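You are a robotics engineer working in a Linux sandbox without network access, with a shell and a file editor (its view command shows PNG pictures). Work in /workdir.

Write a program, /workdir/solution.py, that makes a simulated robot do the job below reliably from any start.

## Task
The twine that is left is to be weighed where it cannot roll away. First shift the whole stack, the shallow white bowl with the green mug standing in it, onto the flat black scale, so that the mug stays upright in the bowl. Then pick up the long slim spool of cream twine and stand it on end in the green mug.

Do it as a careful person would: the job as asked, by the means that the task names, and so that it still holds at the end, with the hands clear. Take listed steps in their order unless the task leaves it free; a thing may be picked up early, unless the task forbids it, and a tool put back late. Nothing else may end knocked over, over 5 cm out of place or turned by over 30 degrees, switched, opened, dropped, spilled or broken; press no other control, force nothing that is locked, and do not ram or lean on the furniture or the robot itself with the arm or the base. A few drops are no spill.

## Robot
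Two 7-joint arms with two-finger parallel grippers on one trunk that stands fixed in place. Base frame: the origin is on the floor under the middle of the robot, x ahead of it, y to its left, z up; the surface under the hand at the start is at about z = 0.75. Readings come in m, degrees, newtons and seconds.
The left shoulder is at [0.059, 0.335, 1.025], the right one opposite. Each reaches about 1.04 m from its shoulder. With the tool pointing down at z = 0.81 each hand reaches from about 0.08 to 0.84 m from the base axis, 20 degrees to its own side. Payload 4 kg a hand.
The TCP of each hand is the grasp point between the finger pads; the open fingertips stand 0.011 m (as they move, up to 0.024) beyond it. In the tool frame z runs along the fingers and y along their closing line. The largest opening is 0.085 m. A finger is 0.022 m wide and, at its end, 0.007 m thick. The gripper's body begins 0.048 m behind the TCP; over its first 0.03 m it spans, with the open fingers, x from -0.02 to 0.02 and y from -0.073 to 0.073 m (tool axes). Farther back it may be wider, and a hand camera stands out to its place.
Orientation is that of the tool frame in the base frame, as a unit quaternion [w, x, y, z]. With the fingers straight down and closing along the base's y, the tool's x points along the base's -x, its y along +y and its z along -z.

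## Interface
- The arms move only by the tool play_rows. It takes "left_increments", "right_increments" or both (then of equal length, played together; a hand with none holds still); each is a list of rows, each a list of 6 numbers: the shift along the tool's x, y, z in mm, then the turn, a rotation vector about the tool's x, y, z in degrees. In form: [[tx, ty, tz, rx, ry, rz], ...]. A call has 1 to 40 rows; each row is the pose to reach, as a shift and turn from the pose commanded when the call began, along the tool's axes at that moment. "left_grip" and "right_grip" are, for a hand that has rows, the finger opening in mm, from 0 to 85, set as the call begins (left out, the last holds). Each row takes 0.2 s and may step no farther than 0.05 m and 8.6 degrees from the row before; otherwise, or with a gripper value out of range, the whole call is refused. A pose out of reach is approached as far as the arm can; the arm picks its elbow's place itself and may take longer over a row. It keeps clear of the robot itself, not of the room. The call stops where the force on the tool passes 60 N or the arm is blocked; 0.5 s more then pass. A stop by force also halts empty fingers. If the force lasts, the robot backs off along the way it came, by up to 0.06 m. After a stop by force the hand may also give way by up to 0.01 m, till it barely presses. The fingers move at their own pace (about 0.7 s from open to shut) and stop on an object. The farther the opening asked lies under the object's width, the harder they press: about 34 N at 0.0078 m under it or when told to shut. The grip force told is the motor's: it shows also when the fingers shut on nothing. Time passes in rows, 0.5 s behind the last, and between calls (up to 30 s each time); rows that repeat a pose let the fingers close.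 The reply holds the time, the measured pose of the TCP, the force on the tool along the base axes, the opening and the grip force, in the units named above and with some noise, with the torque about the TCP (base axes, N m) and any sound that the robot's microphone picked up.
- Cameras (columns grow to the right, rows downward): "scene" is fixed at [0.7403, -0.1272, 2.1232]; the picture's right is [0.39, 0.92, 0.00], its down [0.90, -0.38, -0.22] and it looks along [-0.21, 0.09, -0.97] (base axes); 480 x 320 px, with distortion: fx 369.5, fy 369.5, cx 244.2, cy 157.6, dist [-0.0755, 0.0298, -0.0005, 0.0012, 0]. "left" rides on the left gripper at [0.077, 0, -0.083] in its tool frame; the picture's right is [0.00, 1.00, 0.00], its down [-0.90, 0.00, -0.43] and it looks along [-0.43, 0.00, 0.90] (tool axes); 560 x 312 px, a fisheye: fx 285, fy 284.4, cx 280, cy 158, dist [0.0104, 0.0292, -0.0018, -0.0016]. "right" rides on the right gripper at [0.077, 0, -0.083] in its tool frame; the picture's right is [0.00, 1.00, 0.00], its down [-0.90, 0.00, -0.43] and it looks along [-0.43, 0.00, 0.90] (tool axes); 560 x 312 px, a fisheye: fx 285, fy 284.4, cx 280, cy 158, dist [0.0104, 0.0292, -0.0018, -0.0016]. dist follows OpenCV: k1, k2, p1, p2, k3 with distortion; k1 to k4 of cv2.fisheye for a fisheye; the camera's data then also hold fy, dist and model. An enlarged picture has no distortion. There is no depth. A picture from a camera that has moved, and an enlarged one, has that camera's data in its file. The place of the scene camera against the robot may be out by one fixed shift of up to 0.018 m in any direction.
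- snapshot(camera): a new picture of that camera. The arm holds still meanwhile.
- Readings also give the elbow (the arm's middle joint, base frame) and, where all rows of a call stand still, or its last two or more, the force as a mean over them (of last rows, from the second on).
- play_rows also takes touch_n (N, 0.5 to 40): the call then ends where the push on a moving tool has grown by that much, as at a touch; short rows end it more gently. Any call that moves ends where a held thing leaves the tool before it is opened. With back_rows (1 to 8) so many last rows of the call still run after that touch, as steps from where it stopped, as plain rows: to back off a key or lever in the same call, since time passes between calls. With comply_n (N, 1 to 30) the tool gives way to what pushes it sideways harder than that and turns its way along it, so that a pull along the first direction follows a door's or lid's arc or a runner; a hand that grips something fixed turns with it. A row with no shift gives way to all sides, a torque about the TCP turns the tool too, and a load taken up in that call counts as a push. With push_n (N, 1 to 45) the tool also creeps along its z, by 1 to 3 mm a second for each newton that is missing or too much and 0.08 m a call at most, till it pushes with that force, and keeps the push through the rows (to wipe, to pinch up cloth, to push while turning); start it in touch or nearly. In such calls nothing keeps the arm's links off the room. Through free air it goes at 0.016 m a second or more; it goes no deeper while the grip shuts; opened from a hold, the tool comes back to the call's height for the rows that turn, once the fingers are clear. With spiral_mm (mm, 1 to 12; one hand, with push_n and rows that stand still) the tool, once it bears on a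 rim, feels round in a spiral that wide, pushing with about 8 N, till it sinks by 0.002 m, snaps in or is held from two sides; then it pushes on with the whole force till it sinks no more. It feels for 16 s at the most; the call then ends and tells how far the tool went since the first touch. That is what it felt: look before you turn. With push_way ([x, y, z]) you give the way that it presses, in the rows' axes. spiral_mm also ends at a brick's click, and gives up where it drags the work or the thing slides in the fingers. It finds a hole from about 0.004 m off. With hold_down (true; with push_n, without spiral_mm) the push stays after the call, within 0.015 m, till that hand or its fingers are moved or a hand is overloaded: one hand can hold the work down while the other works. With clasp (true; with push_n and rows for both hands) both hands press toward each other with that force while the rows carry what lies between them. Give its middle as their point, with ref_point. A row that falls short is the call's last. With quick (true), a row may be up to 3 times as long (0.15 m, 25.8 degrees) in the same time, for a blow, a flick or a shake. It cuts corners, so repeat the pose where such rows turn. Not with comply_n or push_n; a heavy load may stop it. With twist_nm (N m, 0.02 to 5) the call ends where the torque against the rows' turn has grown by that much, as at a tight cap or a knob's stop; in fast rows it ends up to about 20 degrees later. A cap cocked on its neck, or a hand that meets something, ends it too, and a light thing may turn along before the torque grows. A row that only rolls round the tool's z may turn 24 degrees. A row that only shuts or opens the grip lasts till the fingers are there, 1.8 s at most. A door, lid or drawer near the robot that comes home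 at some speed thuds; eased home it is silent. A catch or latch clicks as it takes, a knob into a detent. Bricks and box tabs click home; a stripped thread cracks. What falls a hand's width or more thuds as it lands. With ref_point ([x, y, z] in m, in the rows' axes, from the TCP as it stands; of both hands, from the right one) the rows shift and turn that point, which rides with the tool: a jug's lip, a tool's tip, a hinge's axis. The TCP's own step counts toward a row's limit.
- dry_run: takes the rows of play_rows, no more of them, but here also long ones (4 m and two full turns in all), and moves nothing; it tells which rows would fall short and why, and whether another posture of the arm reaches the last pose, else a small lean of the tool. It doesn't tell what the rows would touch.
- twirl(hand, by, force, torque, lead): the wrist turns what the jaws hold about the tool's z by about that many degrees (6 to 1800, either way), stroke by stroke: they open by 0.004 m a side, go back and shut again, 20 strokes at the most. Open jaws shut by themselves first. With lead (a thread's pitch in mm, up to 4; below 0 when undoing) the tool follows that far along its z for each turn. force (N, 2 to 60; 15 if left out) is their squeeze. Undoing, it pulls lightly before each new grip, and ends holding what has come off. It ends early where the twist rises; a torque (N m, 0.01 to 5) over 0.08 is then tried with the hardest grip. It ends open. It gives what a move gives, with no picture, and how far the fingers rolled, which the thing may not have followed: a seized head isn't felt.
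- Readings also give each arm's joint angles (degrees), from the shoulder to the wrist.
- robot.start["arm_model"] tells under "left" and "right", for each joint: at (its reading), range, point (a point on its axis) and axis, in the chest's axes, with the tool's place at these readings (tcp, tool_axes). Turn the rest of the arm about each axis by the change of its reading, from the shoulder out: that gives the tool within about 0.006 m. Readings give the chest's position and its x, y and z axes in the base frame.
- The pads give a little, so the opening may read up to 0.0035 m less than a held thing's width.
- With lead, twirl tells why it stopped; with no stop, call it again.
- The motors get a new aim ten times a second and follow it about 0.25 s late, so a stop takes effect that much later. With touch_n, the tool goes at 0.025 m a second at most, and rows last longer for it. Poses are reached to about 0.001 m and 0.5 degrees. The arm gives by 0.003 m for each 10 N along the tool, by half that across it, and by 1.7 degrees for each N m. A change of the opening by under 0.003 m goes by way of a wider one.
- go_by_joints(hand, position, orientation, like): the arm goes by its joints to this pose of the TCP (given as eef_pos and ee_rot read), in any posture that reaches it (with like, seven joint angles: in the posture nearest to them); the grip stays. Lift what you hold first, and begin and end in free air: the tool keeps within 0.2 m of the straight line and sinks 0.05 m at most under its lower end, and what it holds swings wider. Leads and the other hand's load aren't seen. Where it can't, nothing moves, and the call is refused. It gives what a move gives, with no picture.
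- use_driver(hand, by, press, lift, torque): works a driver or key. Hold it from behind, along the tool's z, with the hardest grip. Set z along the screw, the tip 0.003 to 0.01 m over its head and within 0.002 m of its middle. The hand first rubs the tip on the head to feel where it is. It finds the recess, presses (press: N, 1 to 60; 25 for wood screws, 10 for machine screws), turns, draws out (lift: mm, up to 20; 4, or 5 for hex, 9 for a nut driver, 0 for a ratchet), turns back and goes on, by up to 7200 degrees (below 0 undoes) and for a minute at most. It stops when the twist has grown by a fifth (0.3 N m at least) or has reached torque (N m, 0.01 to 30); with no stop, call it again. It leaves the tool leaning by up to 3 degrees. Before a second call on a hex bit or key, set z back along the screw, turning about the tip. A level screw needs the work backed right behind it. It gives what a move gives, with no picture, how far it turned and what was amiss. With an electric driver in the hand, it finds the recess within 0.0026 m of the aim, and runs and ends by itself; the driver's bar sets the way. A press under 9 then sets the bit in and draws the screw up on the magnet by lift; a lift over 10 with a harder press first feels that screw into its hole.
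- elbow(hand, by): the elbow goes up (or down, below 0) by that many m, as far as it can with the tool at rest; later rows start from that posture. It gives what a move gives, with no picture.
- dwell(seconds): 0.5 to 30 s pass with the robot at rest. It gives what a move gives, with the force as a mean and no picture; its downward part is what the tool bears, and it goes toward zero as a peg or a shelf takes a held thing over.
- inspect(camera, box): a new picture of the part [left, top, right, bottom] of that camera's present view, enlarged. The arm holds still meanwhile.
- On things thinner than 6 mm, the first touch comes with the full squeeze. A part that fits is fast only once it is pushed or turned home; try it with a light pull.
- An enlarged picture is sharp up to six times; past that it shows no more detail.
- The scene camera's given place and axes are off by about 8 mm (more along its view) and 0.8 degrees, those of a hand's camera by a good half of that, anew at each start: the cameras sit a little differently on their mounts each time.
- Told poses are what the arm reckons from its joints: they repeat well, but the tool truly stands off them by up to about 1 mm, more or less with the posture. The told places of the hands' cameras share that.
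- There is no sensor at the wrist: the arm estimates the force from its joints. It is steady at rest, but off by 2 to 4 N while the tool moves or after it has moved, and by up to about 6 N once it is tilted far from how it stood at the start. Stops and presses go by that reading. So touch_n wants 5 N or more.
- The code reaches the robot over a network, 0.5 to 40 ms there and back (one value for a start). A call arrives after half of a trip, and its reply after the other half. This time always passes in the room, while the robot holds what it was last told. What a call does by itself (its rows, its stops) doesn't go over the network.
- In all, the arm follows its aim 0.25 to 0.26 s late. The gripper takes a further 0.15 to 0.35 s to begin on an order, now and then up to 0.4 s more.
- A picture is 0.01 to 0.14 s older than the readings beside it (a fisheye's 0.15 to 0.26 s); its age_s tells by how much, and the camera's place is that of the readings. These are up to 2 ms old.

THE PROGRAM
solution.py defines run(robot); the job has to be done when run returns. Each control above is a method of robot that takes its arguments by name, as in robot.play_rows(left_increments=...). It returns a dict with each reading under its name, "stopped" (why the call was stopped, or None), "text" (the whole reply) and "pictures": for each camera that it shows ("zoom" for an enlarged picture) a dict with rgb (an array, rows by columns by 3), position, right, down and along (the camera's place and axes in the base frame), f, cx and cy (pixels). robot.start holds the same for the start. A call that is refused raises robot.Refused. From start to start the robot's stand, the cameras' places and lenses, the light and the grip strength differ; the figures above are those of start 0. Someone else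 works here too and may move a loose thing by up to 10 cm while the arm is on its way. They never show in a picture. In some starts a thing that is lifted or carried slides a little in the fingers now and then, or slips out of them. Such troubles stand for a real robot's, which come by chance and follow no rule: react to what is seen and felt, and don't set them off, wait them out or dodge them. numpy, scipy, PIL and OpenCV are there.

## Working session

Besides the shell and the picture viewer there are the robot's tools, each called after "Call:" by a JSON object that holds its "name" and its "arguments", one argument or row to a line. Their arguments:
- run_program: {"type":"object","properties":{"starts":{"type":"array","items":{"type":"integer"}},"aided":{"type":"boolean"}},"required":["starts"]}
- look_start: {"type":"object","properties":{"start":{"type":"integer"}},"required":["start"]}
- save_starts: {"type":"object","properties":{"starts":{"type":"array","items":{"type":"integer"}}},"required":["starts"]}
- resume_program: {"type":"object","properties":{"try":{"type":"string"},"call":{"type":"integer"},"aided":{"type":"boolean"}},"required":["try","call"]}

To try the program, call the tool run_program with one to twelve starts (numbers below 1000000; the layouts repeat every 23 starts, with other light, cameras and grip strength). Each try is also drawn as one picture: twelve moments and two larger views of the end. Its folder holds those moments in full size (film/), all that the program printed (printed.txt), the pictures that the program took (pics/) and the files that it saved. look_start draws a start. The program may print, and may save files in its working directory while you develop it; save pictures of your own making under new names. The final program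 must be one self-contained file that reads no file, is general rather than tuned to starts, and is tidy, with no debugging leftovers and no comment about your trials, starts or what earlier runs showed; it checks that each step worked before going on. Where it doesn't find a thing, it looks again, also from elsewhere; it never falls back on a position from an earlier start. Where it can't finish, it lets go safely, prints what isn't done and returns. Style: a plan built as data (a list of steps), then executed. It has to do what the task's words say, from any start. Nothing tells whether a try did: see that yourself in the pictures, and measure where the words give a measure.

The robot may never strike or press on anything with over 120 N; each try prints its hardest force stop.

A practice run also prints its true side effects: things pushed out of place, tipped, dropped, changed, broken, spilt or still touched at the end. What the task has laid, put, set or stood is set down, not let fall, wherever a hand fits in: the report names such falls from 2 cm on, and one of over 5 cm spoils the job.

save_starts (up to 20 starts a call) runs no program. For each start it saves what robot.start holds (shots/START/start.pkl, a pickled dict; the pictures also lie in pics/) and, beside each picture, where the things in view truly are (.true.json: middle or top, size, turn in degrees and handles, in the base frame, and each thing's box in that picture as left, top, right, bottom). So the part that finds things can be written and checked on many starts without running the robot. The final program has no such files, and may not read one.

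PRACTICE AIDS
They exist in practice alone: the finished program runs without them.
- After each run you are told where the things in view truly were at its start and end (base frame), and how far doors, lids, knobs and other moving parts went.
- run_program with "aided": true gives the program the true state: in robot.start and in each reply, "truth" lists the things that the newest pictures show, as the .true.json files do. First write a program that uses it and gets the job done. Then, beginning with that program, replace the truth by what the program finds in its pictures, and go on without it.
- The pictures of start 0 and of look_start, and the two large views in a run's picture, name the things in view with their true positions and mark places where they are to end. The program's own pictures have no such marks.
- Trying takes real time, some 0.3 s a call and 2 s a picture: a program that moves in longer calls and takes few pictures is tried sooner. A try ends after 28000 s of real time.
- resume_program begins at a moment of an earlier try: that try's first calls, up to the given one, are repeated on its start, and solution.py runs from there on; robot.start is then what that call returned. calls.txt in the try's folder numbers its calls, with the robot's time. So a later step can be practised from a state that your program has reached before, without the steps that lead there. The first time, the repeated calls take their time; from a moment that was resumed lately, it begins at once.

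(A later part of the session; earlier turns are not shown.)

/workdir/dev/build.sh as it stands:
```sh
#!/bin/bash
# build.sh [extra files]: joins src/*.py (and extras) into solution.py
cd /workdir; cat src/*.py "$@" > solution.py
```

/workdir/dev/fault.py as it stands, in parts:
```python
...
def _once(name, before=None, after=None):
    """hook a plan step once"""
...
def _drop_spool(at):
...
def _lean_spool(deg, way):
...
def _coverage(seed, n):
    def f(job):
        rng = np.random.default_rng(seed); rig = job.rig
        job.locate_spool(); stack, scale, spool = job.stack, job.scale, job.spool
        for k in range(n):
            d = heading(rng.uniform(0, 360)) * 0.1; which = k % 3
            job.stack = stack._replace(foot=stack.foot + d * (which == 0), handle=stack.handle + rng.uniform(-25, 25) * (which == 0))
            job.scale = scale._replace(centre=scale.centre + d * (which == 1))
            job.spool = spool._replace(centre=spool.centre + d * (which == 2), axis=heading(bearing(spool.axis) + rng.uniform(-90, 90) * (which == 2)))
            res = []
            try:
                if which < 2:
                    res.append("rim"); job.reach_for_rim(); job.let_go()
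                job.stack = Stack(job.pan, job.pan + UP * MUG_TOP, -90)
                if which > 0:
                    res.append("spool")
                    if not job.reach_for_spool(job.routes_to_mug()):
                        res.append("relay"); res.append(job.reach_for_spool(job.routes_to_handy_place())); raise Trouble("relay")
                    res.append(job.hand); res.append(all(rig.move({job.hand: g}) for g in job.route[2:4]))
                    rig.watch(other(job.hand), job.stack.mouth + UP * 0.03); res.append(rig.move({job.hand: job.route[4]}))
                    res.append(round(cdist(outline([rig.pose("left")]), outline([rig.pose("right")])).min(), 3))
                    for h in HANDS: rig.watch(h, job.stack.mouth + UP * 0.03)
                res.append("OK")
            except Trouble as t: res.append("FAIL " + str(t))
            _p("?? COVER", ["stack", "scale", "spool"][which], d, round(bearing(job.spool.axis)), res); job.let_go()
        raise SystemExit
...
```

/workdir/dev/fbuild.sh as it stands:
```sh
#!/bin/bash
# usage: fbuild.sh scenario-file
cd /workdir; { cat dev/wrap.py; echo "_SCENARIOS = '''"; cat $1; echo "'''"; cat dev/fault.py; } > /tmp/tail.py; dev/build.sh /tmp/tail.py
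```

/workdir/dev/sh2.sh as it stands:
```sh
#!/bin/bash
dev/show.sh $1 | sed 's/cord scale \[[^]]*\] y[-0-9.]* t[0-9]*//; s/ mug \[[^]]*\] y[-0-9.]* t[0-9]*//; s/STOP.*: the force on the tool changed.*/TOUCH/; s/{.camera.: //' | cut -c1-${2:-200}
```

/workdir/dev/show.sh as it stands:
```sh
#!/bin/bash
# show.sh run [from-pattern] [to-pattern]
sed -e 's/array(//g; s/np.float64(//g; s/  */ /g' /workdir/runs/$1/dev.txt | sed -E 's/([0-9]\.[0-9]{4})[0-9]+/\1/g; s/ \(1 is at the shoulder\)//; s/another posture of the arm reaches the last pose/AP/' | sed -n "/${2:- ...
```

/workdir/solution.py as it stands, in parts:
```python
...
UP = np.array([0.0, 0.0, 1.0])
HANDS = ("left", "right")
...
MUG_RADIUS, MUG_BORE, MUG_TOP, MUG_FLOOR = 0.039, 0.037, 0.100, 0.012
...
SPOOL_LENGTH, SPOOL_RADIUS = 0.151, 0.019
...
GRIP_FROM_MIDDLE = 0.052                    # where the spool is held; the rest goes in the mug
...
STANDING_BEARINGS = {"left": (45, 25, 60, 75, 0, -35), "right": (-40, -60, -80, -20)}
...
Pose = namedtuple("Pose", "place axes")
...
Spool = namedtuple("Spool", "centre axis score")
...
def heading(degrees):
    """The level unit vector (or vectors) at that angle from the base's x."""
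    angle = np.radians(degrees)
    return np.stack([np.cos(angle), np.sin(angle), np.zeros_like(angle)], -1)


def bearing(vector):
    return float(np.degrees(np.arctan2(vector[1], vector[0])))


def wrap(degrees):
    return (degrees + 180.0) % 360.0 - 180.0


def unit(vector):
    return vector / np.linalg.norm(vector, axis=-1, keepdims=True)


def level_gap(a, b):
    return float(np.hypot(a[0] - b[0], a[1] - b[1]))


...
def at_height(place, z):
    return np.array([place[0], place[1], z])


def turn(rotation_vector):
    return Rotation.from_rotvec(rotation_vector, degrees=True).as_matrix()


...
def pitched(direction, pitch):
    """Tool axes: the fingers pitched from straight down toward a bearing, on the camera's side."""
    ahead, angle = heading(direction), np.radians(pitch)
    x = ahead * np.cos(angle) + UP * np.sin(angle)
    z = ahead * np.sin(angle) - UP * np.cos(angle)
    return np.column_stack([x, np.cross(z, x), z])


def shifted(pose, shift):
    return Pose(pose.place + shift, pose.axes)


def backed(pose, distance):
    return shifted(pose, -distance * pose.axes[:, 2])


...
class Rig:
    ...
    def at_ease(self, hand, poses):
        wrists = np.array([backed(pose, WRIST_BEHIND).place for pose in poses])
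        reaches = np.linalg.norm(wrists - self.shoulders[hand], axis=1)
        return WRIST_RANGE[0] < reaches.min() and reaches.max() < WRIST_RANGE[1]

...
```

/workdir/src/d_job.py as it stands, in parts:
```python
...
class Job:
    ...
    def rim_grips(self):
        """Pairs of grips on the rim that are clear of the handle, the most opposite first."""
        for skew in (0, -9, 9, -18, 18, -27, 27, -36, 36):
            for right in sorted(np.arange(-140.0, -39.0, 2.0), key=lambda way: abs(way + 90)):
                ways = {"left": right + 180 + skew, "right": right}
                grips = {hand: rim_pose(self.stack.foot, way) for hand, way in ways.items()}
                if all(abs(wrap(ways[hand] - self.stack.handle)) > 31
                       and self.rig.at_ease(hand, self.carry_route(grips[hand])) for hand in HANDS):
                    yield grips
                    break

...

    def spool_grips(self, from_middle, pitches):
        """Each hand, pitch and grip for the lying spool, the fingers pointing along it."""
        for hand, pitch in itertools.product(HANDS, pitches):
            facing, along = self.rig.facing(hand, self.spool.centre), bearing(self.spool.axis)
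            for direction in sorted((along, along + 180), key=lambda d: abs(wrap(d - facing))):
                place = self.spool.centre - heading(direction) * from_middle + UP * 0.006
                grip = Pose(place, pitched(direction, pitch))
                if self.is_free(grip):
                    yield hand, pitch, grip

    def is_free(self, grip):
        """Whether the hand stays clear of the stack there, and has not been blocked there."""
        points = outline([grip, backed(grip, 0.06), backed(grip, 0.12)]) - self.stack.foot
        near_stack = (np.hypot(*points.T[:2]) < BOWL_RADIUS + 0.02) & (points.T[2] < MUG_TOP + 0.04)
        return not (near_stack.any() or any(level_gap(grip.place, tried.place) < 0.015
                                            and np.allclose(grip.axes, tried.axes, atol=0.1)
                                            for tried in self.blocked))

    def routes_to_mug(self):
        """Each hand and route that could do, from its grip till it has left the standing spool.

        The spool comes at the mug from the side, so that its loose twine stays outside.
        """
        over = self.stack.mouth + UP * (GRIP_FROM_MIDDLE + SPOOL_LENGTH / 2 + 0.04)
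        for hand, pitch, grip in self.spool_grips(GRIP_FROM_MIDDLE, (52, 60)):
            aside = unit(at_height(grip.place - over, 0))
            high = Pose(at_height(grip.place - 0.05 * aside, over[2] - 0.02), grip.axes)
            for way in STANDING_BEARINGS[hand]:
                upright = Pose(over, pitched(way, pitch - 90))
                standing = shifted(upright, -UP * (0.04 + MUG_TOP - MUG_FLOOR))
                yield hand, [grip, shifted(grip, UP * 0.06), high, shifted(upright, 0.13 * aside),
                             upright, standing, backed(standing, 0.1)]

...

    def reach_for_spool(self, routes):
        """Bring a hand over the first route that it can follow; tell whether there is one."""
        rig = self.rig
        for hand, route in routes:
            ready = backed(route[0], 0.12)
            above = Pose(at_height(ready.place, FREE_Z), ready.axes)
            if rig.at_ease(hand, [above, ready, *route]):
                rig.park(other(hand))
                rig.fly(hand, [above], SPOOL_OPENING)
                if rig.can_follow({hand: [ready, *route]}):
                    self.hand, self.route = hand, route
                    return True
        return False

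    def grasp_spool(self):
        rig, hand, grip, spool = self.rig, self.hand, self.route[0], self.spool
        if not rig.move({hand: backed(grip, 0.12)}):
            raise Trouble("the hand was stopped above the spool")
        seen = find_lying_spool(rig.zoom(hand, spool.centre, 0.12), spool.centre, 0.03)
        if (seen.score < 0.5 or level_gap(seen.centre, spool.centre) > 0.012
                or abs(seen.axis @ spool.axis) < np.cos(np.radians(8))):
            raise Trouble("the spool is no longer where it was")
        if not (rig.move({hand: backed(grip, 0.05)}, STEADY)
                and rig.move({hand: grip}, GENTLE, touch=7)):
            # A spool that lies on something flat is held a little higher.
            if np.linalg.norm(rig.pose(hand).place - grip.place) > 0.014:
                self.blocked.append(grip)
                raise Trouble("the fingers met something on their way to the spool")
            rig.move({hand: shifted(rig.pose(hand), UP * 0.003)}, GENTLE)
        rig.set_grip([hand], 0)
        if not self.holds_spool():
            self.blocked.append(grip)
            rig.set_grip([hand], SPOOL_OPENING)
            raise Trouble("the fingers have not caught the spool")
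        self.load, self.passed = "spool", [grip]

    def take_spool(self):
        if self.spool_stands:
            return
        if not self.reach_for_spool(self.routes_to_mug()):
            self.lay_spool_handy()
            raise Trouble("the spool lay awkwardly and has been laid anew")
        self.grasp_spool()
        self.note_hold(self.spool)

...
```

Call:
{"name": "run_program", "arguments": {
  "starts": [0,1,3,4,5,6,10,12],
  "aided": true
}}

```text
start 0: the program ran to its end; ended at 289 s after 171 calls; force stops 0; side effects: none; picture: runs/014_start0/film.png
truly, at the start (base frame, m): bead dish middle [0.42, -0.1, 0.767], turned -90.0 degrees; cord scale pan top [0.418, 0.23, 0.768], turned -90.0 degrees; twine spool middle [0.836, 0.03, 0.77], turned 56.0 degrees; mug top [0.42, -0.1, 0.762], turned -90.0 degrees; mug middle [0.42, -0.118, 0.802], turned -90.0 degrees; cord scale middle [0.4, 0.23, 0.759], turned -90.0 degrees; cord scale tare button middle [0.314, 0.175, 0.769], slid to -0.0 (shut 0.0, open 0.002); green note middle [0.611, -0.021, 0.752], its own corners [[0.626, 0.011, 0.752], [0.579, -0.007, 0.752], [0.597, -0.054, 0.752], [0.644, -0.036, 0.752]], 100% lying open; knot guide leaflet middle [0.622, 0.01, 0.751], its own corners [[0.654, 0.066, 0.751], [0.58, 0.059, 0.752], [0.591, -0.045, 0.751], [0.664, -0.038, 0.751]], 100% lying open; lesson leaflet middle [0.634, 0.018, 0.752], its own corners [[0.662, 0.075, 0.752], [0.589, 0.064, 0.752], [0.606, -0.04, 0.752], [0.679, -0.028, 0.752]], 100% lying open
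truly, at the end (base frame, m): bead dish middle [0.415, 0.226, 0.785], turned -82.0 degrees; cord scale pan top [0.418, 0.23, 0.768], turned -90.0 degrees; twine spool middle [0.416, 0.219, 0.856], turned 46.0 degrees; mug top [0.414, 0.224, 0.78], turned -82.0 degrees; plaited cord middle [0.441, 0.224, 0.829]; masking tape middle [0.61, 0.49, 0.762], turned -90.0 degrees; mug middle [0.417, 0.207, 0.82], turned -82.0 degrees; dial middle [0.62, 0.65, 0.798], turned to 0.0 degrees (shut 0.0, open 355.0); kitchen timer middle [0.62, 0.65, 0.767], turned -90.0 degrees; tape measure middle [0.72, 0.41, 0.783], turned -60.0 degrees; cord scale middle [0.4, 0.23, 0.759], turned -90.0 degrees
truly, parts that move: cord scale tare button slides from 0 (shut) to 2 (open) mm: -0 at the start, -0 to -0 on the way, -0 at the end; dial turns from 0 (shut) to 355 (open) degrees: 0 at the start, 0 to 0 on the way, 0 at the end; phone side button slides from 0 (shut) to 1 (open) mm: -0 at the start, -0 to -0 on the way, -0 at the end; row counter reset key slides from 0 (shut) to 2 (open) mm: -0 at the start, -0 to -0 on the way, -0 at the end
lift the stack: the stack has shifted in the fingers
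Done: the stack is on the scale and the spool stands in the mug.

start 1: the program ran to its end; ended at 237 s after 141 calls; force stops 0; side effects: none; picture: runs/014_start1/film.png
truly, at the start (base frame, m): bead dish middle [0.42, -0.2, 0.767], turned -90.0 degrees; cord scale pan top [0.418, 0.13, 0.768], turned -90.0 degrees; twine spool middle [0.836, -0.07, 0.77], turned 56.0 degrees; mug top [0.42, -0.2, 0.762], turned -90.0 degrees; cord scale middle [0.4, 0.13, 0.759], turned -90.0 degrees; mug middle [0.42, -0.218, 0.802], turned -90.0 degrees; cord scale tare button middle [0.314, 0.075, 0.769], slid to -0.0 (shut 0.0, open 0.002); knot guide leaflet middle [0.622, -0.09, 0.751], its own corners [[0.654, -0.034, 0.751], [0.58, -0.041, 0.752], [0.591, -0.145, 0.751], [0.664, -0.138, 0.751]], 100% lying open; lesson leaflet middle [0.634, -0.082, 0.752], its own corners [[0.662, -0.025, 0.752], [0.589, -0.036, 0.752], [0.606, -0.14, 0.752], [0.679, -0.128, 0.752]], 100% lying open; green note middle [0.611, -0.121, 0.752], its own corners [[0.626, -0.089, 0.752], [0.579, -0.107, 0.752], [0.597, -0.154, 0.752], [0.644, -0.136, 0.752]], 100% lying open; mobile phone middle [0.715, -0.009, 0.756], turned -96.0 degrees; hanger cord middle [0.75, -0.171, 0.764]; tape measure middle [0.72, 0.31, 0.783], turned -60.0 degrees; masking tape middle [0.61, 0.39, 0.762], turned -90.0 degrees
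truly, at the end (base frame, m): bead dish middle [0.415, 0.13, 0.785], turned -97.0 degrees; cord scale pan top [0.418, 0.13, 0.768], turned -90.0 degrees; twine spool middle [0.414, 0.127, 0.856], turned 44.0 degrees; mug top [0.414, 0.128, 0.78], turned -98.0 degrees; dial middle [0.62, 0.55, 0.798], turned to 0.0 degrees (shut 0.0, open 355.0); kitchen timer middle [0.62, 0.55, 0.767], turned -90.0 degrees; masking tape middle [0.61, 0.39, 0.762], turned -90.0 degrees; plaited cord middle [0.441, 0.131, 0.829]
truly, parts that move: cord scale tare button slides from 0 (shut) to 2 (open) mm: -0 at the start, -0 to -0 on the way, -0 at the end; dial turns from 0 (shut) to 355 (open) degrees: 0 at the start, 0 to 0 on the way, 0 at the end; phone side button slides from 0 (shut) to 1 (open) mm: -0 at the start, -0 to -0 on the way, -0 at the end; row counter reset key slides from 0 (shut) to 2 (open) mm: -0 at the start, -0 to -0 on the way, -0 at the end
Done: the stack is on the scale and the spool stands in the mug.

start 3: the program ran to its end; ended at 262 s after 166 calls; force stops 0; side effects: none; picture: runs/014_start3/film.png
truly, at the start (base frame, m): bead dish middle [0.42, -0.1, 0.767], turned -90.0 degrees; cord scale pan top [0.418, 0.23, 0.768], turned -90.0 degrees; twine spool middle [0.836, 0.03, 0.77], turned 56.0 degrees; mug top [0.42, -0.1, 0.762], turned -90.0 degrees; mug middle [0.42, -0.118, 0.802], turned -90.0 degrees; cord scale middle [0.4, 0.23, 0.759], turned -90.0 degrees; cord scale tare button middle [0.314, 0.175, 0.769], slid to -0.0 (shut 0.0, open 0.002); green note middle [0.611, -0.021, 0.752], its own corners [[0.626, 0.011, 0.752], [0.579, -0.007, 0.752], [0.597, -0.054, 0.752], [0.644, -0.035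, 0.752]], 100% lying open
truly, at the end (base frame, m): bead dish middle [0.419, 0.233, 0.785], turned -92.0 degrees; cord scale pan top [0.418, 0.23, 0.768], turned -90.0 degrees; twine spool middle [0.42, 0.237, 0.856], turned 93.0 degrees; mug top [0.419, 0.233, 0.78], turned -92.0 degrees; plaited cord middle [0.434, 0.213, 0.838]; masking tape middle [0.61, 0.49, 0.762], turned -90.0 degrees; mug middle [0.418, 0.215, 0.82], turned -92.0 degrees; dial middle [0.62, 0.65, 0.798], turned to 0.0 degrees (shut 0.0, open 355.0); kitchen timer middle [0.62, 0.65, 0.767], turned -90.0 degrees; tape measure middle [0.72, 0.41, 0.783], turned -60.0 degrees; cord scale middle [0.4, 0.23, 0.759], turned -90.0 degrees
truly, parts that move: cord scale tare button slides from 0 (shut) to 2 (open) mm: -0 at the start, -0 to -0 on the way, -0 at the end; dial turns from 0 (shut) to 355 (open) degrees: 0 at the start, 0 to 0 on the way, 0 at the end; phone side button slides from 0 (shut) to 1 (open) mm: -0 at the start, -0 to -0 on the way, -0 at the end; row counter reset key slides from 0 (shut) to 2 (open) mm: -0 at the start, -0 to -0 on the way, -0 at the end
carry it to the mug: the spool has slipped out of the fingers
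Done: the stack is on the scale and the spool stands in the mug.

start 4: the program ran to its end; ended at 451 s after 281 calls; force stops 0; side effects: none; picture: runs/014_start4/film.png
truly, at the start (base frame, m): bead dish middle [0.42, -0.2, 0.767], turned -90.0 degrees; cord scale pan top [0.418, 0.13, 0.768], turned -90.0 degrees; twine spool middle [0.836, -0.07, 0.77], turned 56.0 degrees; mug top [0.42, -0.2, 0.762], turned -90.0 degrees; mug middle [0.42, -0.218, 0.802], turned -90.0 degrees; cord scale middle [0.4, 0.13, 0.759], turned -90.0 degrees; cord scale tare button middle [0.314, 0.075, 0.769], slid to -0.0 (shut 0.0, open 0.002); green note middle [0.611, -0.121, 0.752], its own corners [[0.626, -0.089, 0.752], [0.579, -0.107, 0.752], [0.597, -0.154, 0.752], [0.644, -0.136, 0.752]], 100% lying open; knot guide leaflet middle [0.622, -0.09, 0.751], its own corners [[0.654, -0.034, 0.751], [0.58, -0.041, 0.752], [0.591, -0.145, 0.751], [0.664, -0.138, 0.751]], 100% lying open; lesson leaflet middle [0.634, -0.082, 0.752], its own corners [[0.662, -0.025, 0.752], [0.589, -0.036, 0.752], [0.606, -0.14, 0.752], [0.679, -0.128, 0.752]], 100% lying open; hanger cord middle [0.75, -0.171, 0.764]; mobile phone middle [0.715, -0.009, 0.756], turned -96.0 degrees
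truly, at the end (base frame, m): bead dish middle [0.424, 0.132, 0.785], turned -92.0 degrees; cord scale pan top [0.418, 0.13, 0.768], turned -90.0 degrees; twine spool middle [0.701, -0.027, 0.779], turned 64.0 degrees; mug top [0.424, 0.132, 0.78], turned -92.0 degrees; dial middle [0.62, 0.55, 0.798], turned to 0.0 degrees (shut 0.0, open 355.0); kitchen timer middle [0.62, 0.55, 0.767], turned -90.0 degrees; masking tape middle [0.61, 0.39, 0.762], turned -90.0 degrees
truly, parts that move: cord scale tare button slides from 0 (shut) to 2 (open) mm: -0 at the start, -0 to -0 on the way, -0 at the end; dial turns from 0 (shut) to 355 (open) degrees: 0 at the start, 0 to 0 on the way, 0 at the end; phone side button slides from 0 (shut) to 1 (open) mm: -0 at the start, -0 to -0 on the way, -0 at the end; row counter reset key slides from 0 (shut) to 2 (open) mm: -0 at the start, -0 to -0 on the way, -0 at the end
carry it to the mug: the spool has slipped out of the fingers
take the spool: the spool lay awkwardly and has been laid anew
take the spool: the spool lay awkwardly and has been laid anew
take the spool: the spool lay awkwardly and has been laid anew
take the spool: the spool lay awkwardly and has been laid anew
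take the spool: the spool lay awkwardly and has been laid anew
Not done: take the spool; carry it to the mug; aim it at the mug; stand it in the mug; check the spool in the mug; take the hands clear.

start 5: the program ran to its end; ended at 379 s after 234 calls; force stops 0; side effects: none; picture: runs/014_start5/film.png
truly, at the start (base frame, m): bead dish middle [0.42, -0.15, 0.767], turned -90.0 degrees; cord scale pan top [0.418, 0.18, 0.768], turned -90.0 degrees; twine spool middle [0.836, -0.02, 0.77], turned 56.0 degrees; mug top [0.42, -0.15, 0.762], turned -90.0 degrees; mug middle [0.42, -0.168, 0.802], turned -90.0 degrees; green note middle [0.611, -0.071, 0.752], its own corners [[0.626, -0.039, 0.752], [0.579, -0.057, 0.752], [0.597, -0.104, 0.752], [0.644, -0.086, 0.752]], 100% lying open; cord scale middle [0.4, 0.18, 0.759], turned -90.0 degrees; knot guide leaflet middle [0.622, -0.04, 0.751], its own corners [[0.654, 0.016, 0.751], [0.58, 0.009, 0.752], [0.591, -0.095, 0.751], [0.664, -0.088, 0.751]], 100% lying open; cord scale tare button middle [0.314, 0.125, 0.769], slid to -0.0 (shut 0.0, open 0.002); lesson leaflet middle [0.634, -0.032, 0.752], its own corners [[0.662, 0.025, 0.752], [0.589, 0.014, 0.752], [0.606, -0.09, 0.752], [0.679, -0.078, 0.752]], 100% lying open; hanger cord middle [0.75, -0.121, 0.764]; striped table runner middle [0.845, -0.26, 0.751], its own corners [[0.549, 0.24, 0.752], [0.549, -0.761, 0.751], [1.068, -0.759, 0.751], [1.088, 0.238, 0.751]], 100% lying open; hanger cord middle [0.809, -0.136, 0.766]; fringed wall hanging middle [0.8, -0.098, 0.76], turned -90.0 degrees; tassel middle [0.793, -0.073, 0.764], turned -90.0 degrees
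truly, at the end (base frame, m): bead dish middle [0.419, 0.181, 0.785], turned -89.0 degrees; cord scale pan top [0.418, 0.18, 0.768], turned -90.0 degrees; twine spool middle [0.419, 0.182, 0.856], turned 60.0 degrees; mug top [0.419, 0.181, 0.78], turned -89.0 degrees; dial middle [0.62, 0.6, 0.798], turned to 0.0 degrees (shut 0.0, open 355.0); masking tape middle [0.61, 0.44, 0.762], turned -90.0 degrees; kitchen timer middle [0.62, 0.6, 0.767], turned -90.0 degrees; plaited cord middle [0.435, 0.159, 0.843]; mug middle [0.419, 0.163, 0.82], turned -89.0 degrees; tape measure middle [0.72, 0.36, 0.783], turned -60.0 degrees
truly, parts that move: cord scale tare button slides from 0 (shut) to 2 (open) mm: -0 at the start, -0 to -0 on the way, -0 at the end; dial turns from 0 (shut) to 355 (open) degrees: 0 at the start, 0 to 0 on the way, 0 at the end; phone side button slides from 0 (shut) to 1 (open) mm: -0 at the start, -0 to -0 on the way, -0 at the end; row counter reset key slides from 0 (shut) to 2 (open) mm: -0 at the start, -0 to -0 on the way, -0 at the end
carry it to the mug: the spool has slipped out of the fingers
take the spool: the spool is no longer where it was
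take the spool: the spool is no longer where it was
Done: the stack is on the scale and the spool stands in the mug.

start 6: the program ran to its end; ended at 265 s after 153 calls; force stops 0; side effects: none; picture: runs/014_start6/film.png
truly, at the start (base frame, m): bead dish middle [0.42, -0.1, 0.767], turned -90.0 degrees; cord scale pan top [0.418, 0.23, 0.768], turned -90.0 degrees; twine spool middle [0.836, 0.03, 0.77], turned 56.0 degrees; mug top [0.42, -0.1, 0.762], turned -90.0 degrees; mug middle [0.42, -0.118, 0.802], turned -90.0 degrees; cord scale middle [0.4, 0.23, 0.759], turned -90.0 degrees; cord scale tare button middle [0.314, 0.175, 0.769], slid to -0.0 (shut 0.0, open 0.002); green note middle [0.611, -0.021, 0.752], its own corners [[0.626, 0.011, 0.752], [0.579, -0.007, 0.752], [0.597, -0.054, 0.752], [0.644, -0.036, 0.752]], 100% lying open; knot guide leaflet middle [0.622, 0.01, 0.751], its own corners [[0.654, 0.066, 0.751], [0.58, 0.059, 0.752], [0.591, -0.045, 0.751], [0.664, -0.038, 0.751]], 100% lying open; lesson leaflet middle [0.634, 0.018, 0.752], its own corners [[0.662, 0.075, 0.752], [0.589, 0.064, 0.752], [0.606, -0.04, 0.752], [0.679, -0.028, 0.752]], 100% lying open
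truly, at the end (base frame, m): bead dish middle [0.414, 0.23, 0.785], turned -88.0 degrees; cord scale pan top [0.418, 0.23, 0.768], turned -90.0 degrees; twine spool middle [0.418, 0.22, 0.855], turned 104.0 degrees; mug top [0.414, 0.231, 0.78], turned -85.0 degrees; masking tape middle [0.61, 0.49, 0.762], turned -90.0 degrees; plaited cord middle [0.451, 0.206, 0.828]; mug middle [0.415, 0.213, 0.82], turned -85.0 degrees; dial middle [0.62, 0.65, 0.798], turned to 0.0 degrees (shut 0.0, open 355.0); kitchen timer middle [0.62, 0.65, 0.767], turned -90.0 degrees; tape measure middle [0.72, 0.41, 0.783], turned -60.0 degrees; cord scale middle [0.4, 0.23, 0.759], turned -90.0 degrees
truly, parts that move: cord scale tare button slides from 0 (shut) to 2 (open) mm: -0 at the start, -0 to -0 on the way, -0 at the end; dial turns from 0 (shut) to 355 (open) degrees: 0 at the start, 0 to 0 on the way, 0 at the end; phone side button slides from 0 (shut) to 1 (open) mm: -0 at the start, -0 to -0 on the way, -0 at the end; row counter reset key slides from 0 (shut) to 2 (open) mm: -0 at the start, -0 to -0 on the way, -0 at the end
carry it to the mug: the spool has slipped out of the fingers
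Done: the stack is on the scale and the spool stands in the mug.

start 10: the program ran to its end; ended at 611 s after 368 calls; force stops 0; side effects: none; picture: runs/014_start10/film.png
truly, at the start (base frame, m): bead dish middle [0.42, -0.2, 0.767], turned -90.0 degrees; cord scale pan top [0.418, 0.13, 0.768], turned -90.0 degrees; twine spool middle [0.836, -0.07, 0.77], turned 56.0 degrees; mug top [0.42, -0.2, 0.762], turned -90.0 degrees; mug middle [0.42, -0.218, 0.802], turned -90.0 degrees; cord scale middle [0.4, 0.13, 0.759], turned -90.0 degrees; cord scale tare button middle [0.314, 0.075, 0.769], slid to -0.0 (shut 0.0, open 0.002); green note middle [0.611, -0.121, 0.752], its own corners [[0.626, -0.089, 0.752], [0.579, -0.107, 0.752], [0.597, -0.154, 0.752], [0.644, -0.136, 0.752]], 100% lying open; knot guide leaflet middle [0.622, -0.09, 0.751], its own corners [[0.654, -0.034, 0.751], [0.58, -0.041, 0.752], [0.591, -0.145, 0.751], [0.664, -0.138, 0.751]], 100% lying open; lesson leaflet middle [0.634, -0.082, 0.752], its own corners [[0.662, -0.025, 0.752], [0.589, -0.036, 0.752], [0.606, -0.14, 0.752], [0.679, -0.128, 0.752]], 100% lying open; mobile phone middle [0.715, -0.009, 0.756], turned -96.0 degrees; tape measure middle [0.72, 0.31, 0.783], turned -60.0 degrees; masking tape middle [0.61, 0.39, 0.762], turned -90.0 degrees
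truly, at the end (base frame, m): bead dish middle [0.42, -0.2, 0.767], turned -90.0 degrees; cord scale pan top [0.418, 0.13, 0.768], turned -90.0 degrees; twine spool middle [0.836, -0.07, 0.77], turned 56.0 degrees; mug top [0.42, -0.2, 0.762], turned -90.0 degrees; dial middle [0.62, 0.55, 0.798], turned to 0.0 degrees (shut 0.0, open 355.0); kitchen timer middle [0.62, 0.55, 0.767], turned -90.0 degrees; masking tape middle [0.61, 0.39, 0.762], turned -90.0 degrees; mug middle [0.42, -0.218, 0.802], turned -90.0 degrees
truly, parts that move: cord scale tare button slides from 0 (shut) to 2 (open) mm: -0 at the start, -0 to -0 on the way, -0 at the end; dial turns from 0 (shut) to 355 (open) degrees: 0 at the start, 0 to 0 on the way, 0 at the end; phone side button slides from 0 (shut) to 1 (open) mm: -0 at the start, -0 to -0 on the way, -0 at the end; row counter reset key slides from 0 (shut) to 2 (open) mm: -0 at the start, -0 to -0 on the way, -0 at the end

start 12: the program ran to its end; ended at 608 s after 352 calls; force stops 0; side effects: none; picture: runs/014_start12/film.png
truly, at the start (base frame, m): bead dish middle [0.42, -0.1, 0.767], turned -90.0 degrees; cord scale pan top [0.418, 0.23, 0.768], turned -90.0 degrees; twine spool middle [0.836, 0.03, 0.77], turned 56.0 degrees; mug top [0.42, -0.1, 0.762], turned -90.0 degrees; mug middle [0.42, -0.118, 0.802], turned -90.0 degrees; cord scale middle [0.4, 0.23, 0.759], turned -90.0 degrees; cord scale tare button middle [0.314, 0.175, 0.769], slid to -0.0 (shut 0.0, open 0.002); green note middle [0.611, -0.021, 0.752], its own corners [[0.626, 0.011, 0.752], [0.579, -0.007, 0.752], [0.597, -0.054, 0.752], [0.644, -0.036, 0.752]], 100% lying open; knot guide leaflet middle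 [0.622, 0.01, 0.751], its own corners [[0.654, 0.066, 0.751], [0.58, 0.059, 0.752], [0.591, -0.045, 0.751], [0.664, -0.038, 0.751]], 100% lying open; tape measure middle [0.72, 0.41, 0.783], turned -60.0 degrees; lesson leaflet middle [0.634, 0.018, 0.752], its own corners [[0.662, 0.075, 0.752], [0.589, 0.064, 0.752], [0.606, -0.04, 0.752], [0.679, -0.028, 0.752]], 100% lying open; masking tape middle [0.61, 0.49, 0.762], turned -90.0 degrees; hanger cord middle [0.75, -0.071, 0.764]; mobile phone middle [0.715, 0.091, 0.756], turned -96.0 degrees; striped table runner middle [0.845, -0.21, 0.751], its own corners [[0.549, 0.29, 0.752], [0.549, -0.711, 0.751], [1.068, -0.709, 0.751], [1.088, 0.288, 0.751]], 100% lying open; hanger cord middle [0.809, -0.086, 0.766]
truly, at the end (base frame, m): bead dish middle [0.42, -0.1, 0.767], turned -90.0 degrees; cord scale pan top [0.418, 0.23, 0.768], turned -90.0 degrees; twine spool middle [0.836, 0.03, 0.77], turned 56.0 degrees; mug top [0.42, -0.1, 0.762], turned -90.0 degrees; masking tape middle [0.61, 0.49, 0.762], turned -90.0 degrees; dial middle [0.62, 0.65, 0.798], turned to 0.0 degrees (shut 0.0, open 355.0); kitchen timer middle [0.62, 0.65, 0.767], turned -90.0 degrees; tape measure middle [0.72, 0.41, 0.783], turned -60.0 degrees; cord scale middle [0.4, 0.23, 0.759], turned -90.0 degrees
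truly, parts that move: cord scale tare button slides from 0 (shut) to 2 (open) mm: -0 at the start, -0 to -0 on the way, -0 at the end; dial turns from 0 (shut) to 355 (open) degrees: 0 at the start, 0 to 0 on the way, 0 at the end; phone side button slides from 0 (shut) to 1 (open) mm: -0 at the start, -0 to -0 on the way, -0 at the end; row counter reset key slides from 0 (shut) to 2 (open) mm: -0 at the start, -0 to -0 on the way, -0 at the end; row counter plus key slides from 0 (shut) to 2 (open) mm: -0 at the start, -0 to -0 on the way, -0 at the end
```

```bash
cd /workdir
grep -h "COVER" runs/014_start1[02]/dev.txt | cut -c10-150 | grep -v "'rim', 'OK'" | sed "s/'//g; s/ 0\.  *\]/]/; s/np.float64//"; grep -c STOP runs/014_start1[02]/dev.txt
dev/sh2.sh 014_start4 150 | sed -n '/laid anew/,$p' | sed -n '/== take the spool/,/TROUBLE/p' | grep -v PIC | head -24
dev/sh2.sh 014_start5 200 | sed -n '/DROP/,$p' | sed 's/bead dish[^t]*t[0-9]*//; s/, .box.*}//' | grep -B1 "find_lying\|TROUBLE" | grep -v "^--\| play" | head -24
```

```text
stack [-0.0997 -0.0074 ] -32 [rim, FAIL the hands cannot carry the bowl from where it stands to the scale]
scale [ 0.0948 -0.0317 ] -32 [rim, spool, relay, True, FAIL relay]
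spool [ 0.0469 -0.0883 ] -23 [spool, left, True, True, (0.129), OK]
scale [-0.048   0.0877 ] -32 [rim, spool, left, True, True, (0.132), OK]
spool [-0.0958  0.0288 ] -49 [spool, left, True, True, (0.13), OK]
scale [-0.019   0.0982 ] -32 [rim, spool, left, True, True, (0.132), OK]
spool [ 0.0971 -0.0239 ] -24 [spool, left, True, True, (0.129), OK]
scale [-0.0995 -0.0101 ] -32 [rim, FAIL the hands cannot carry the bowl from where it stands to the scale]
spool [ 0.0167 -0.0986 ] 43 [spool, right, True, True, (0.104), OK]
scale [0.0924 0.0382] -32 [rim, spool, left, True, True, (0.147), OK]
spool [-0.0834 -0.0551 ] 29 [spool, right, True, True, (0.105), OK]
scale [0.0598 0.0801] -32 [rim, spool, left, True, True, (0.152), OK]
spool [ 0.0231 -0.0973 ] 23 [spool, right, True, True, (0.103), OK]
scale [0.0838 0.0546] -33 [rim, spool, left, True, True, (0.15), OK]
spool [0.038  0.0925] -74 [spool, relay, False, FAIL relay]
scale [-0.0912  0.0411 ] -33 [rim, spool, left, True, True, (0.131), OK]
spool [-0.067  -0.0743 ] 0 [spool, left, True, True, (0.132), OK]
scale [-0.0998 -0.0069 ] -33 [rim, spool, left, True, True, (0.132), OK]
spool [-0.0415  0.091  ] -38 [spool, left, True, True, (0.131), OK]
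scale [0.0298 0.0955] -33 [rim, spool, left, True, True, (0.133), OK]
spool [ 0.0584 -0.0812 ] -50 [spool, left, True, True, (0.131), OK]
scale [-0.0926  0.0379 ] -33 [rim, spool, left, True, True, (0.132), OK]
spool [ 0.0478 -0.0878 ] 2 [spool, left, True, True, (0.131), OK]
scale [0.0806 0.0591] -33 [rim, spool, left, True, True, (0.151), OK]
spool [-0.0963  0.027  ] 27 [spool, left, True, True, (0.131), OK]
runs/014_start10/dev.txt:0
runs/014_start12/dev.txt:0
== take the spool
 play 258.5 l [0.6441, 0.0117, 1.0002] w0.0849 F[1.3, 2.3, 2.0] q[17, 41, -24, 61, 19, 64, -10] 
 play 259.9 l [0.6353, 0.0056, 0.9998] w0.0639 F[2.5, -0.1, 2.1] q[21, 35, -19, 74, 22, 50, -25] 
 play 261.7 l [0.6372, 0.0057, 0.8836] w0.0639 F[2.0, 1.8, 4.8] q[24, 42, -13, 84, 26, 33, -31] 
 find_lying_spool Spool(centre=[ 0.6859, -0.0122, 0.769 ]), axis=[ 0.9397, -0.342 , 0. ]), score=1.0384)
 play 263.9 l [0.6648, -0.0046, 0.8206] w0.0639 F[2.2, 0.1, 2.6] q[25, 50, -10, 80, 27, 29, -32] 
 play 267.4 l [0.6824, -0.0111, 0.7818] w0.0639 F[2.1, -0.7, 5.3] q[26, 55, -9, 77, 28, 26, -32] TOUCH
 play 268.7 l [0.6812, -0.0102, 0.7832] w0.0639 F[1.4, -0.9, 2.6] q[26, 55, -10, 77, 28, 26, -32] 
 play 271.0 l [0.6825, -0.0104, 0.7862] w0.0381 F[2.0, 2.7, 4.0] q[26, 55, -9, 76, 28, 27, -32] 
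 play 272.4 l [0.6832, -0.0118, 0.8224] w0.0375 F[1.1, 1.1, 0.1] q[24, 52, -12, 74, 26, 32, -29] 
 play 273.7 l [0.6872, -0.0132, 0.8251] w0.0381 F[1.8, 1.7, 0.5] q[19, 53, -19, 74, 27, 32, -18] 
 play 276.8 l [0.6868, -0.0137, 0.7868] w0.0375 F[2.2, -0.8, 2.3] q[20, 56, -16, 75, 27, 28, -19] TOUCH
 play 278.1 l [0.6869, -0.0134, 0.7866] w0.0375 F[1.3, 1.9, 3.0] q[20, 56, -16, 75, 27, 28, -19] TOUCH
 play 280.5 l [0.6869, -0.0134, 0.7867] w0.0645 F[1.5, 2.4, 2.2] q[20, 56, -16, 75, 27, 28, -19] 
!! TROUBLE the spool lay awkwardly and has been laid anew
== take the spool
 play 311.5 l [0.6495, 0.0087, 1.0007] w0.0853 F[2.0, 2.2, 2.4] q[19, 42, -21, 60, 17, 64, -9] 
 play 312.8 l [0.6456, 0.0076, 0.9998] w0.0645 F[2.1, 1.5, 3.1] q[18, 36, -20, 72, 18, 50, -14] 
 play 314.6 l [0.6473, 0.0074, 0.8835] w0.0645 F[2.0, -0.6, 4.1] q[20, 43, -16, 82, 22, 33, -18] 
 find_lying_spool Spool(centre=[ 0.6923, -0.0166, 0.769 ]), axis=[ 0.892, -0.452, 0. ]), score=1.0181)
 play 316.8 l [0.6724, -0.0058, 0.8207] w0.0645 F[1.4, 3.4, 2.1] q[22, 51, -13, 78, 23, 28, -20] 
 play 320.4 l [0.6899, -0.0151, 0.7817] w0.0645 F[-0.5, 2.2, 3.9] q[23, 56, -11, 74, 23, 26, -20] TOUCH
 play 321.7 l [0.6892, -0.0141, 0.7838] w0.0645 F[1.2, 2.4, 1.6] q[23, 56, -12, 75, 23, 26, -19] 
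 play 324.1 l [0.6903, -0.0133, 0.7867] w0.0369 F[2.4, 2.6, 5.0] q[23, 56, -12, 75, 23, 26, -20] 
!! TROUBLE the spool has slipped out of the fingers
 PIC 26 'left'  twine spool [0.665, 0.052, 0.778] y126.0 t83
 find_lying_spool Spool(centre=[0.6625, 0.052 , 0.769 ]), axis=[0.9569, 0.2903, 0. ]), score=0.5678)
 PIC 27 'left'  twine spool [0.665, 0.052, 0.778] y126.0 t83 
 find_lying_spool Spool(centre=[0.662 , 0.0525, 0.769 ]), axis=[0.96 , 0.2798, 0. ]), score=0.8776)
 PIC 28 'left'  twine spool [0.665, 0.052, 0.778] y126.0 t83 
 find_lying_spool Spool(centre=[0.689 , 0.0595, 0.769 ]), axis=[0.9659, 0.2588, 0. ]), score=0.7660)
!! TROUBLE the spool is no longer where it was
 PIC 31 'left'  twine spool [0.665, 0.052, 0.778] y126.0 t83 
 find_lying_spool Spool(centre=[0.662 , 0.0515, 0.769 ]), axis=[0.963 , 0.2693, 0. ]), score=0.4597)
 PIC 32 'left'  twine spool [0.665, 0.052, 0.778] y126.0 t83 
 find_lying_spool Spool(centre=[0.663 , 0.0525, 0.769 ]), axis=[0.96 , 0.2798, 0. ]), score=0.8709)
 PIC 33 'left'  twine spool [0.665, 0.052, 0.778] y126.0 t83 
 find_lying_spool Spool(centre=[0.6895, 0.06 , 0.769 ]), axis=[0.9659, 0.2588, 0. ]), score=0.8062)
!! TROUBLE the spool is no longer where it was
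 PIC 36 'left'  twine spool [0.665, 0.052, 0.778] y126.0 t83 
 find_lying_spool Spool(centre=[0.6635, 0.0515, 0.769 ]), axis=[0.96 , 0.2798, 0. ]), score=0.4982)
 PIC 37 'left'  twine spool [0.665, 0.052, 0.778] y126.0 t83 
 find_lying_spool Spool(centre=[0.6655, 0.053 , 0.769 ]), axis=[0.96 , 0.2798, 0. ]), score=0.8766)
 PIC 38 'left'  twine spool [0.665, 0.052, 0.778] y126.0 t83 
 find_lying_spool Spool(centre=[0.6605, 0.0535, 0.769 ]), axis=[0.9569, 0.2903, 0. ]), score=0.8204)
```

```bash
cd /workdir; dev/sh2.sh 014_start10 175 | sed -n '/FAULT after/,$p' | awk '/COVER/{n++} n<2' | sed -n '/find_lying/,$p' | grep -v "PIC\|find_" | sed 's/ w0[.0-9]* F\[[^]]*\]//g; s/hand would fall short//; s/row [0-9, ]*(//' | tail -n +2 | head -50
```

```text
?? COVER stack [-0.0997 -0.0074 0. ] -32 ['rim', 'FAIL the hands cannot carry the bowl from where it stands to the scale']
 play 85.0 l [0.7407, -0.0232, 1.0009] q[28, 44, 1, 58, -2, 45, 1] 
 play 90.8 l [0.4606, 0.469, 1.1246] q[-9, 15, 14, 75, -3, 91, 23] 
 play 95.9 l [0.3047, -0.0137, 0.9952] q[26, 1, -26, 126, -8, 20, -77] 
 play 98.6 r [0.5341, -0.3839, 0.9942] q[-33, 48, -32, 59, -3, 99, 38] 
 play 103.8 l [0.4593, 0.4694, 1.1251] q[-8, 15, 16, 75, -4, 91, 23] 
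 play 106.5 r [0.4591, -0.4685, 1.1253] q[-35, 16, -23, 74, 6, 91, 13] 
 play 111.9 l [0.7115, 0.0062, 0.9974] q[16, 34, -12, 92, -8, 2, 18] 
 dry left : row 23: joint 4 at its end; short by 0.015 m and 16.0 degrees; AP)
 play 113.2 l [0.7119, 0.005, 1.0009] q[16, 34, -12, 92, -8, 3, 18] 
 dry left : row 23: joint 4 at its end; short by 0.016 m and 18.0 degrees; AP)
 play 114.6 l [0.7039, 0.0101, 1.0001] q[9, 35, -21, 101, -6, -15, 18] 
 dry left : row 24: joint 4 at its end; short by 0.025 m and 27.0 degrees; AP)
 play 115.9 l [0.7051, 0.0105, 0.9999] q[9, 35, -21, 101, -5, -13, 18] 
 dry left : row 24: joint 4 at its end; short by 0.025 m and 28.0 degrees; AP)
 play 121.3 l [0.4622, 0.4704, 1.1231] q[-11, 15, 12, 75, -3, 90, 23] 
 play 126.6 r [0.7108, 0.0055, 0.9982] q[43, 54, -7, 52, 60, 74, -96] 
 dry right : row 22: joint 4 at its end; short by 0.024 m and 19.0 degrees; AP)
 play 128.0 r [0.7033, 0.011, 0.9999] q[48, 55, -2, 56, 66, 73, -105] 
 dry right : row 22: joint 4 at its end; short by 0.016 m and 13.0 degrees; AP)
 play 133.6 r [0.4579, -0.4691, 1.1246] q[-33, 16, -19, 74, 5, 91, 14] 
 play 139.3 l [0.7638, -0.0277, 0.9988] q[22, 42, -6, 70, -2, 23, 8] 
```

```bash
cd /workdir; python - <<'E'
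def sub(f,a,b):
    s=open(f).read(); assert s.count(a)==1,(f,a,s.count(a)); open(f,'w').write(s.replace(a,b))
def span(f,a,b,new):
    s=open(f).read(); i=s.index(a); j=s.index(b,i); open(f,'w').write(s[:i]+new+s[j:])
D='src/d_job.py'
span(D,'    def spool_grips','    def is_free','''    def spool_grips(self, spool, from_middle, pitches):
        """Each hand, pitch and grip for a lying spool, the fingers pointing along it."""
        for hand, pitch in itertools.product(HANDS, pitches):
            facing, along = self.rig.facing(hand, spool.centre), bearing(spool.axis)
            for direction in sorted((along, along + 180), key=lambda d: abs(wrap(d - facing))):
                place = spool.centre - heading(direction) * from_middle + UP * 0.006
                grip = Pose(place, pitched(direction, pitch))
                if self.is_free(grip):
                    yield hand, pitch, grip

''')
span(D,'    def routes_to_mug','    def reach_for_spool','''    def routes_to_mug(self, spool):
        """Each hand and route that could do, from its grip till it has left the standing spool.

        The spool comes at the mug from the side, so that its loose twine stays outside.
        """
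        over = self.stack.mouth + UP * (GRIP_FROM_MIDDLE + SPOOL_LENGTH / 2 + 0.04)
        for hand, pitch, grip in self.spool_grips(spool, GRIP_FROM_MIDDLE, (52, 60)):
            aside = unit(at_height(grip.place - over, 0))
            for drawn_in, gap in ((0.05, 0.13), (0.13, 0.08)):
                high = Pose(at_height(grip.place - drawn_in * aside, over[2] - 0.02), grip.axes)
                for way in STANDING_BEARINGS[hand]:
                    upright = Pose(over, pitched(way, pitch - 90))
                    standing = shifted(upright, -UP * (0.04 + MUG_TOP - MUG_FLOOR))
                    yield hand, [grip, shifted(grip, UP * 0.06), high, shifted(upright, gap * aside),
                                 upright, standing, backed(standing, 0.1)]

    def routes_to_handy_place(self):
        """Each hand and route that lays the spool where it can be taken to the mug from."""
        away = unit(at_height(self.spool.centre - self.stack.foot, 0))
        for distance, swing in itertools.product((0.3, 0.36, 0.42), (0, 20)):
            place = at_height(self.stack.foot + away * distance, self.spool.centre[2])
            facing = self.rig.facing("left", place) + swing
            if not any(self.rig.at_ease(hand, route)
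                       for hand, route in self.routes_to_mug(Spool(place, heading(facing), 0))):
                continue
            for hand, pitch, grip in self.spool_grips(self.spool, 0.0, (0, 25, 45)):
                for direction in (facing, facing + 180):
                    laid = Pose(place + UP * 0.006, pitched(direction, pitch))
                    yield hand, [grip, shifted(grip, UP * 0.05), shifted(laid, UP * 0.05), laid]

''')
sub(D,'self.reach_for_spool(self.routes_to_mug())','self.reach_for_spool(self.routes_to_mug(self.spool))')
sub(D,'''spool.centre, 0.12), spool.centre, 0.03)
        if (seen.score < 0.5 or level_gap(seen.centre, spool.centre) > 0.012
                or abs(seen.axis @ spool.axis) < np.cos(np.radians(8))):
''','''spool.centre, 0.12), spool.centre, 0.06)
        along, across, _ = np.abs((seen.centre - spool.centre) @ turn(UP * bearing(spool.axis)))
        if (seen.score < 0.5 or along > 0.03 or across > 0.011
                or abs(seen.axis @ spool.axis) < np.cos(np.radians(8))):
''')
sub(D,'np.arange(-140.0, -39.0, 2.0)','np.arange(-150.0, -29.0, 2.0)')
sub('dev/fault.py','job.routes_to_mug()','job.routes_to_mug(job.spool)')
E
awk 'length>100{print FILENAME": "FNR}' src/*.py
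cat > dev/s3.py <<'E'
SCEN = {
4: lambda: _once("carry it to the mug", before=_drop_spool(2.6)),
5: lambda: _once("carry it to the mug", before=_drop_spool(2.2)),
7: lambda: _once("carry it to the mug", before=_drop_spool(2.9)),
8: lambda: _once("stand it in the mug", before=_lean_spool(17, 200)),
10: lambda: _once("find the scale", after=_coverage(1, 3)),
}
E
dev/fbuild.sh dev/s3.py; python -c "import ast;ast.parse(open('solution.py').read())"
```

```text
src/d_job.py: 262
```

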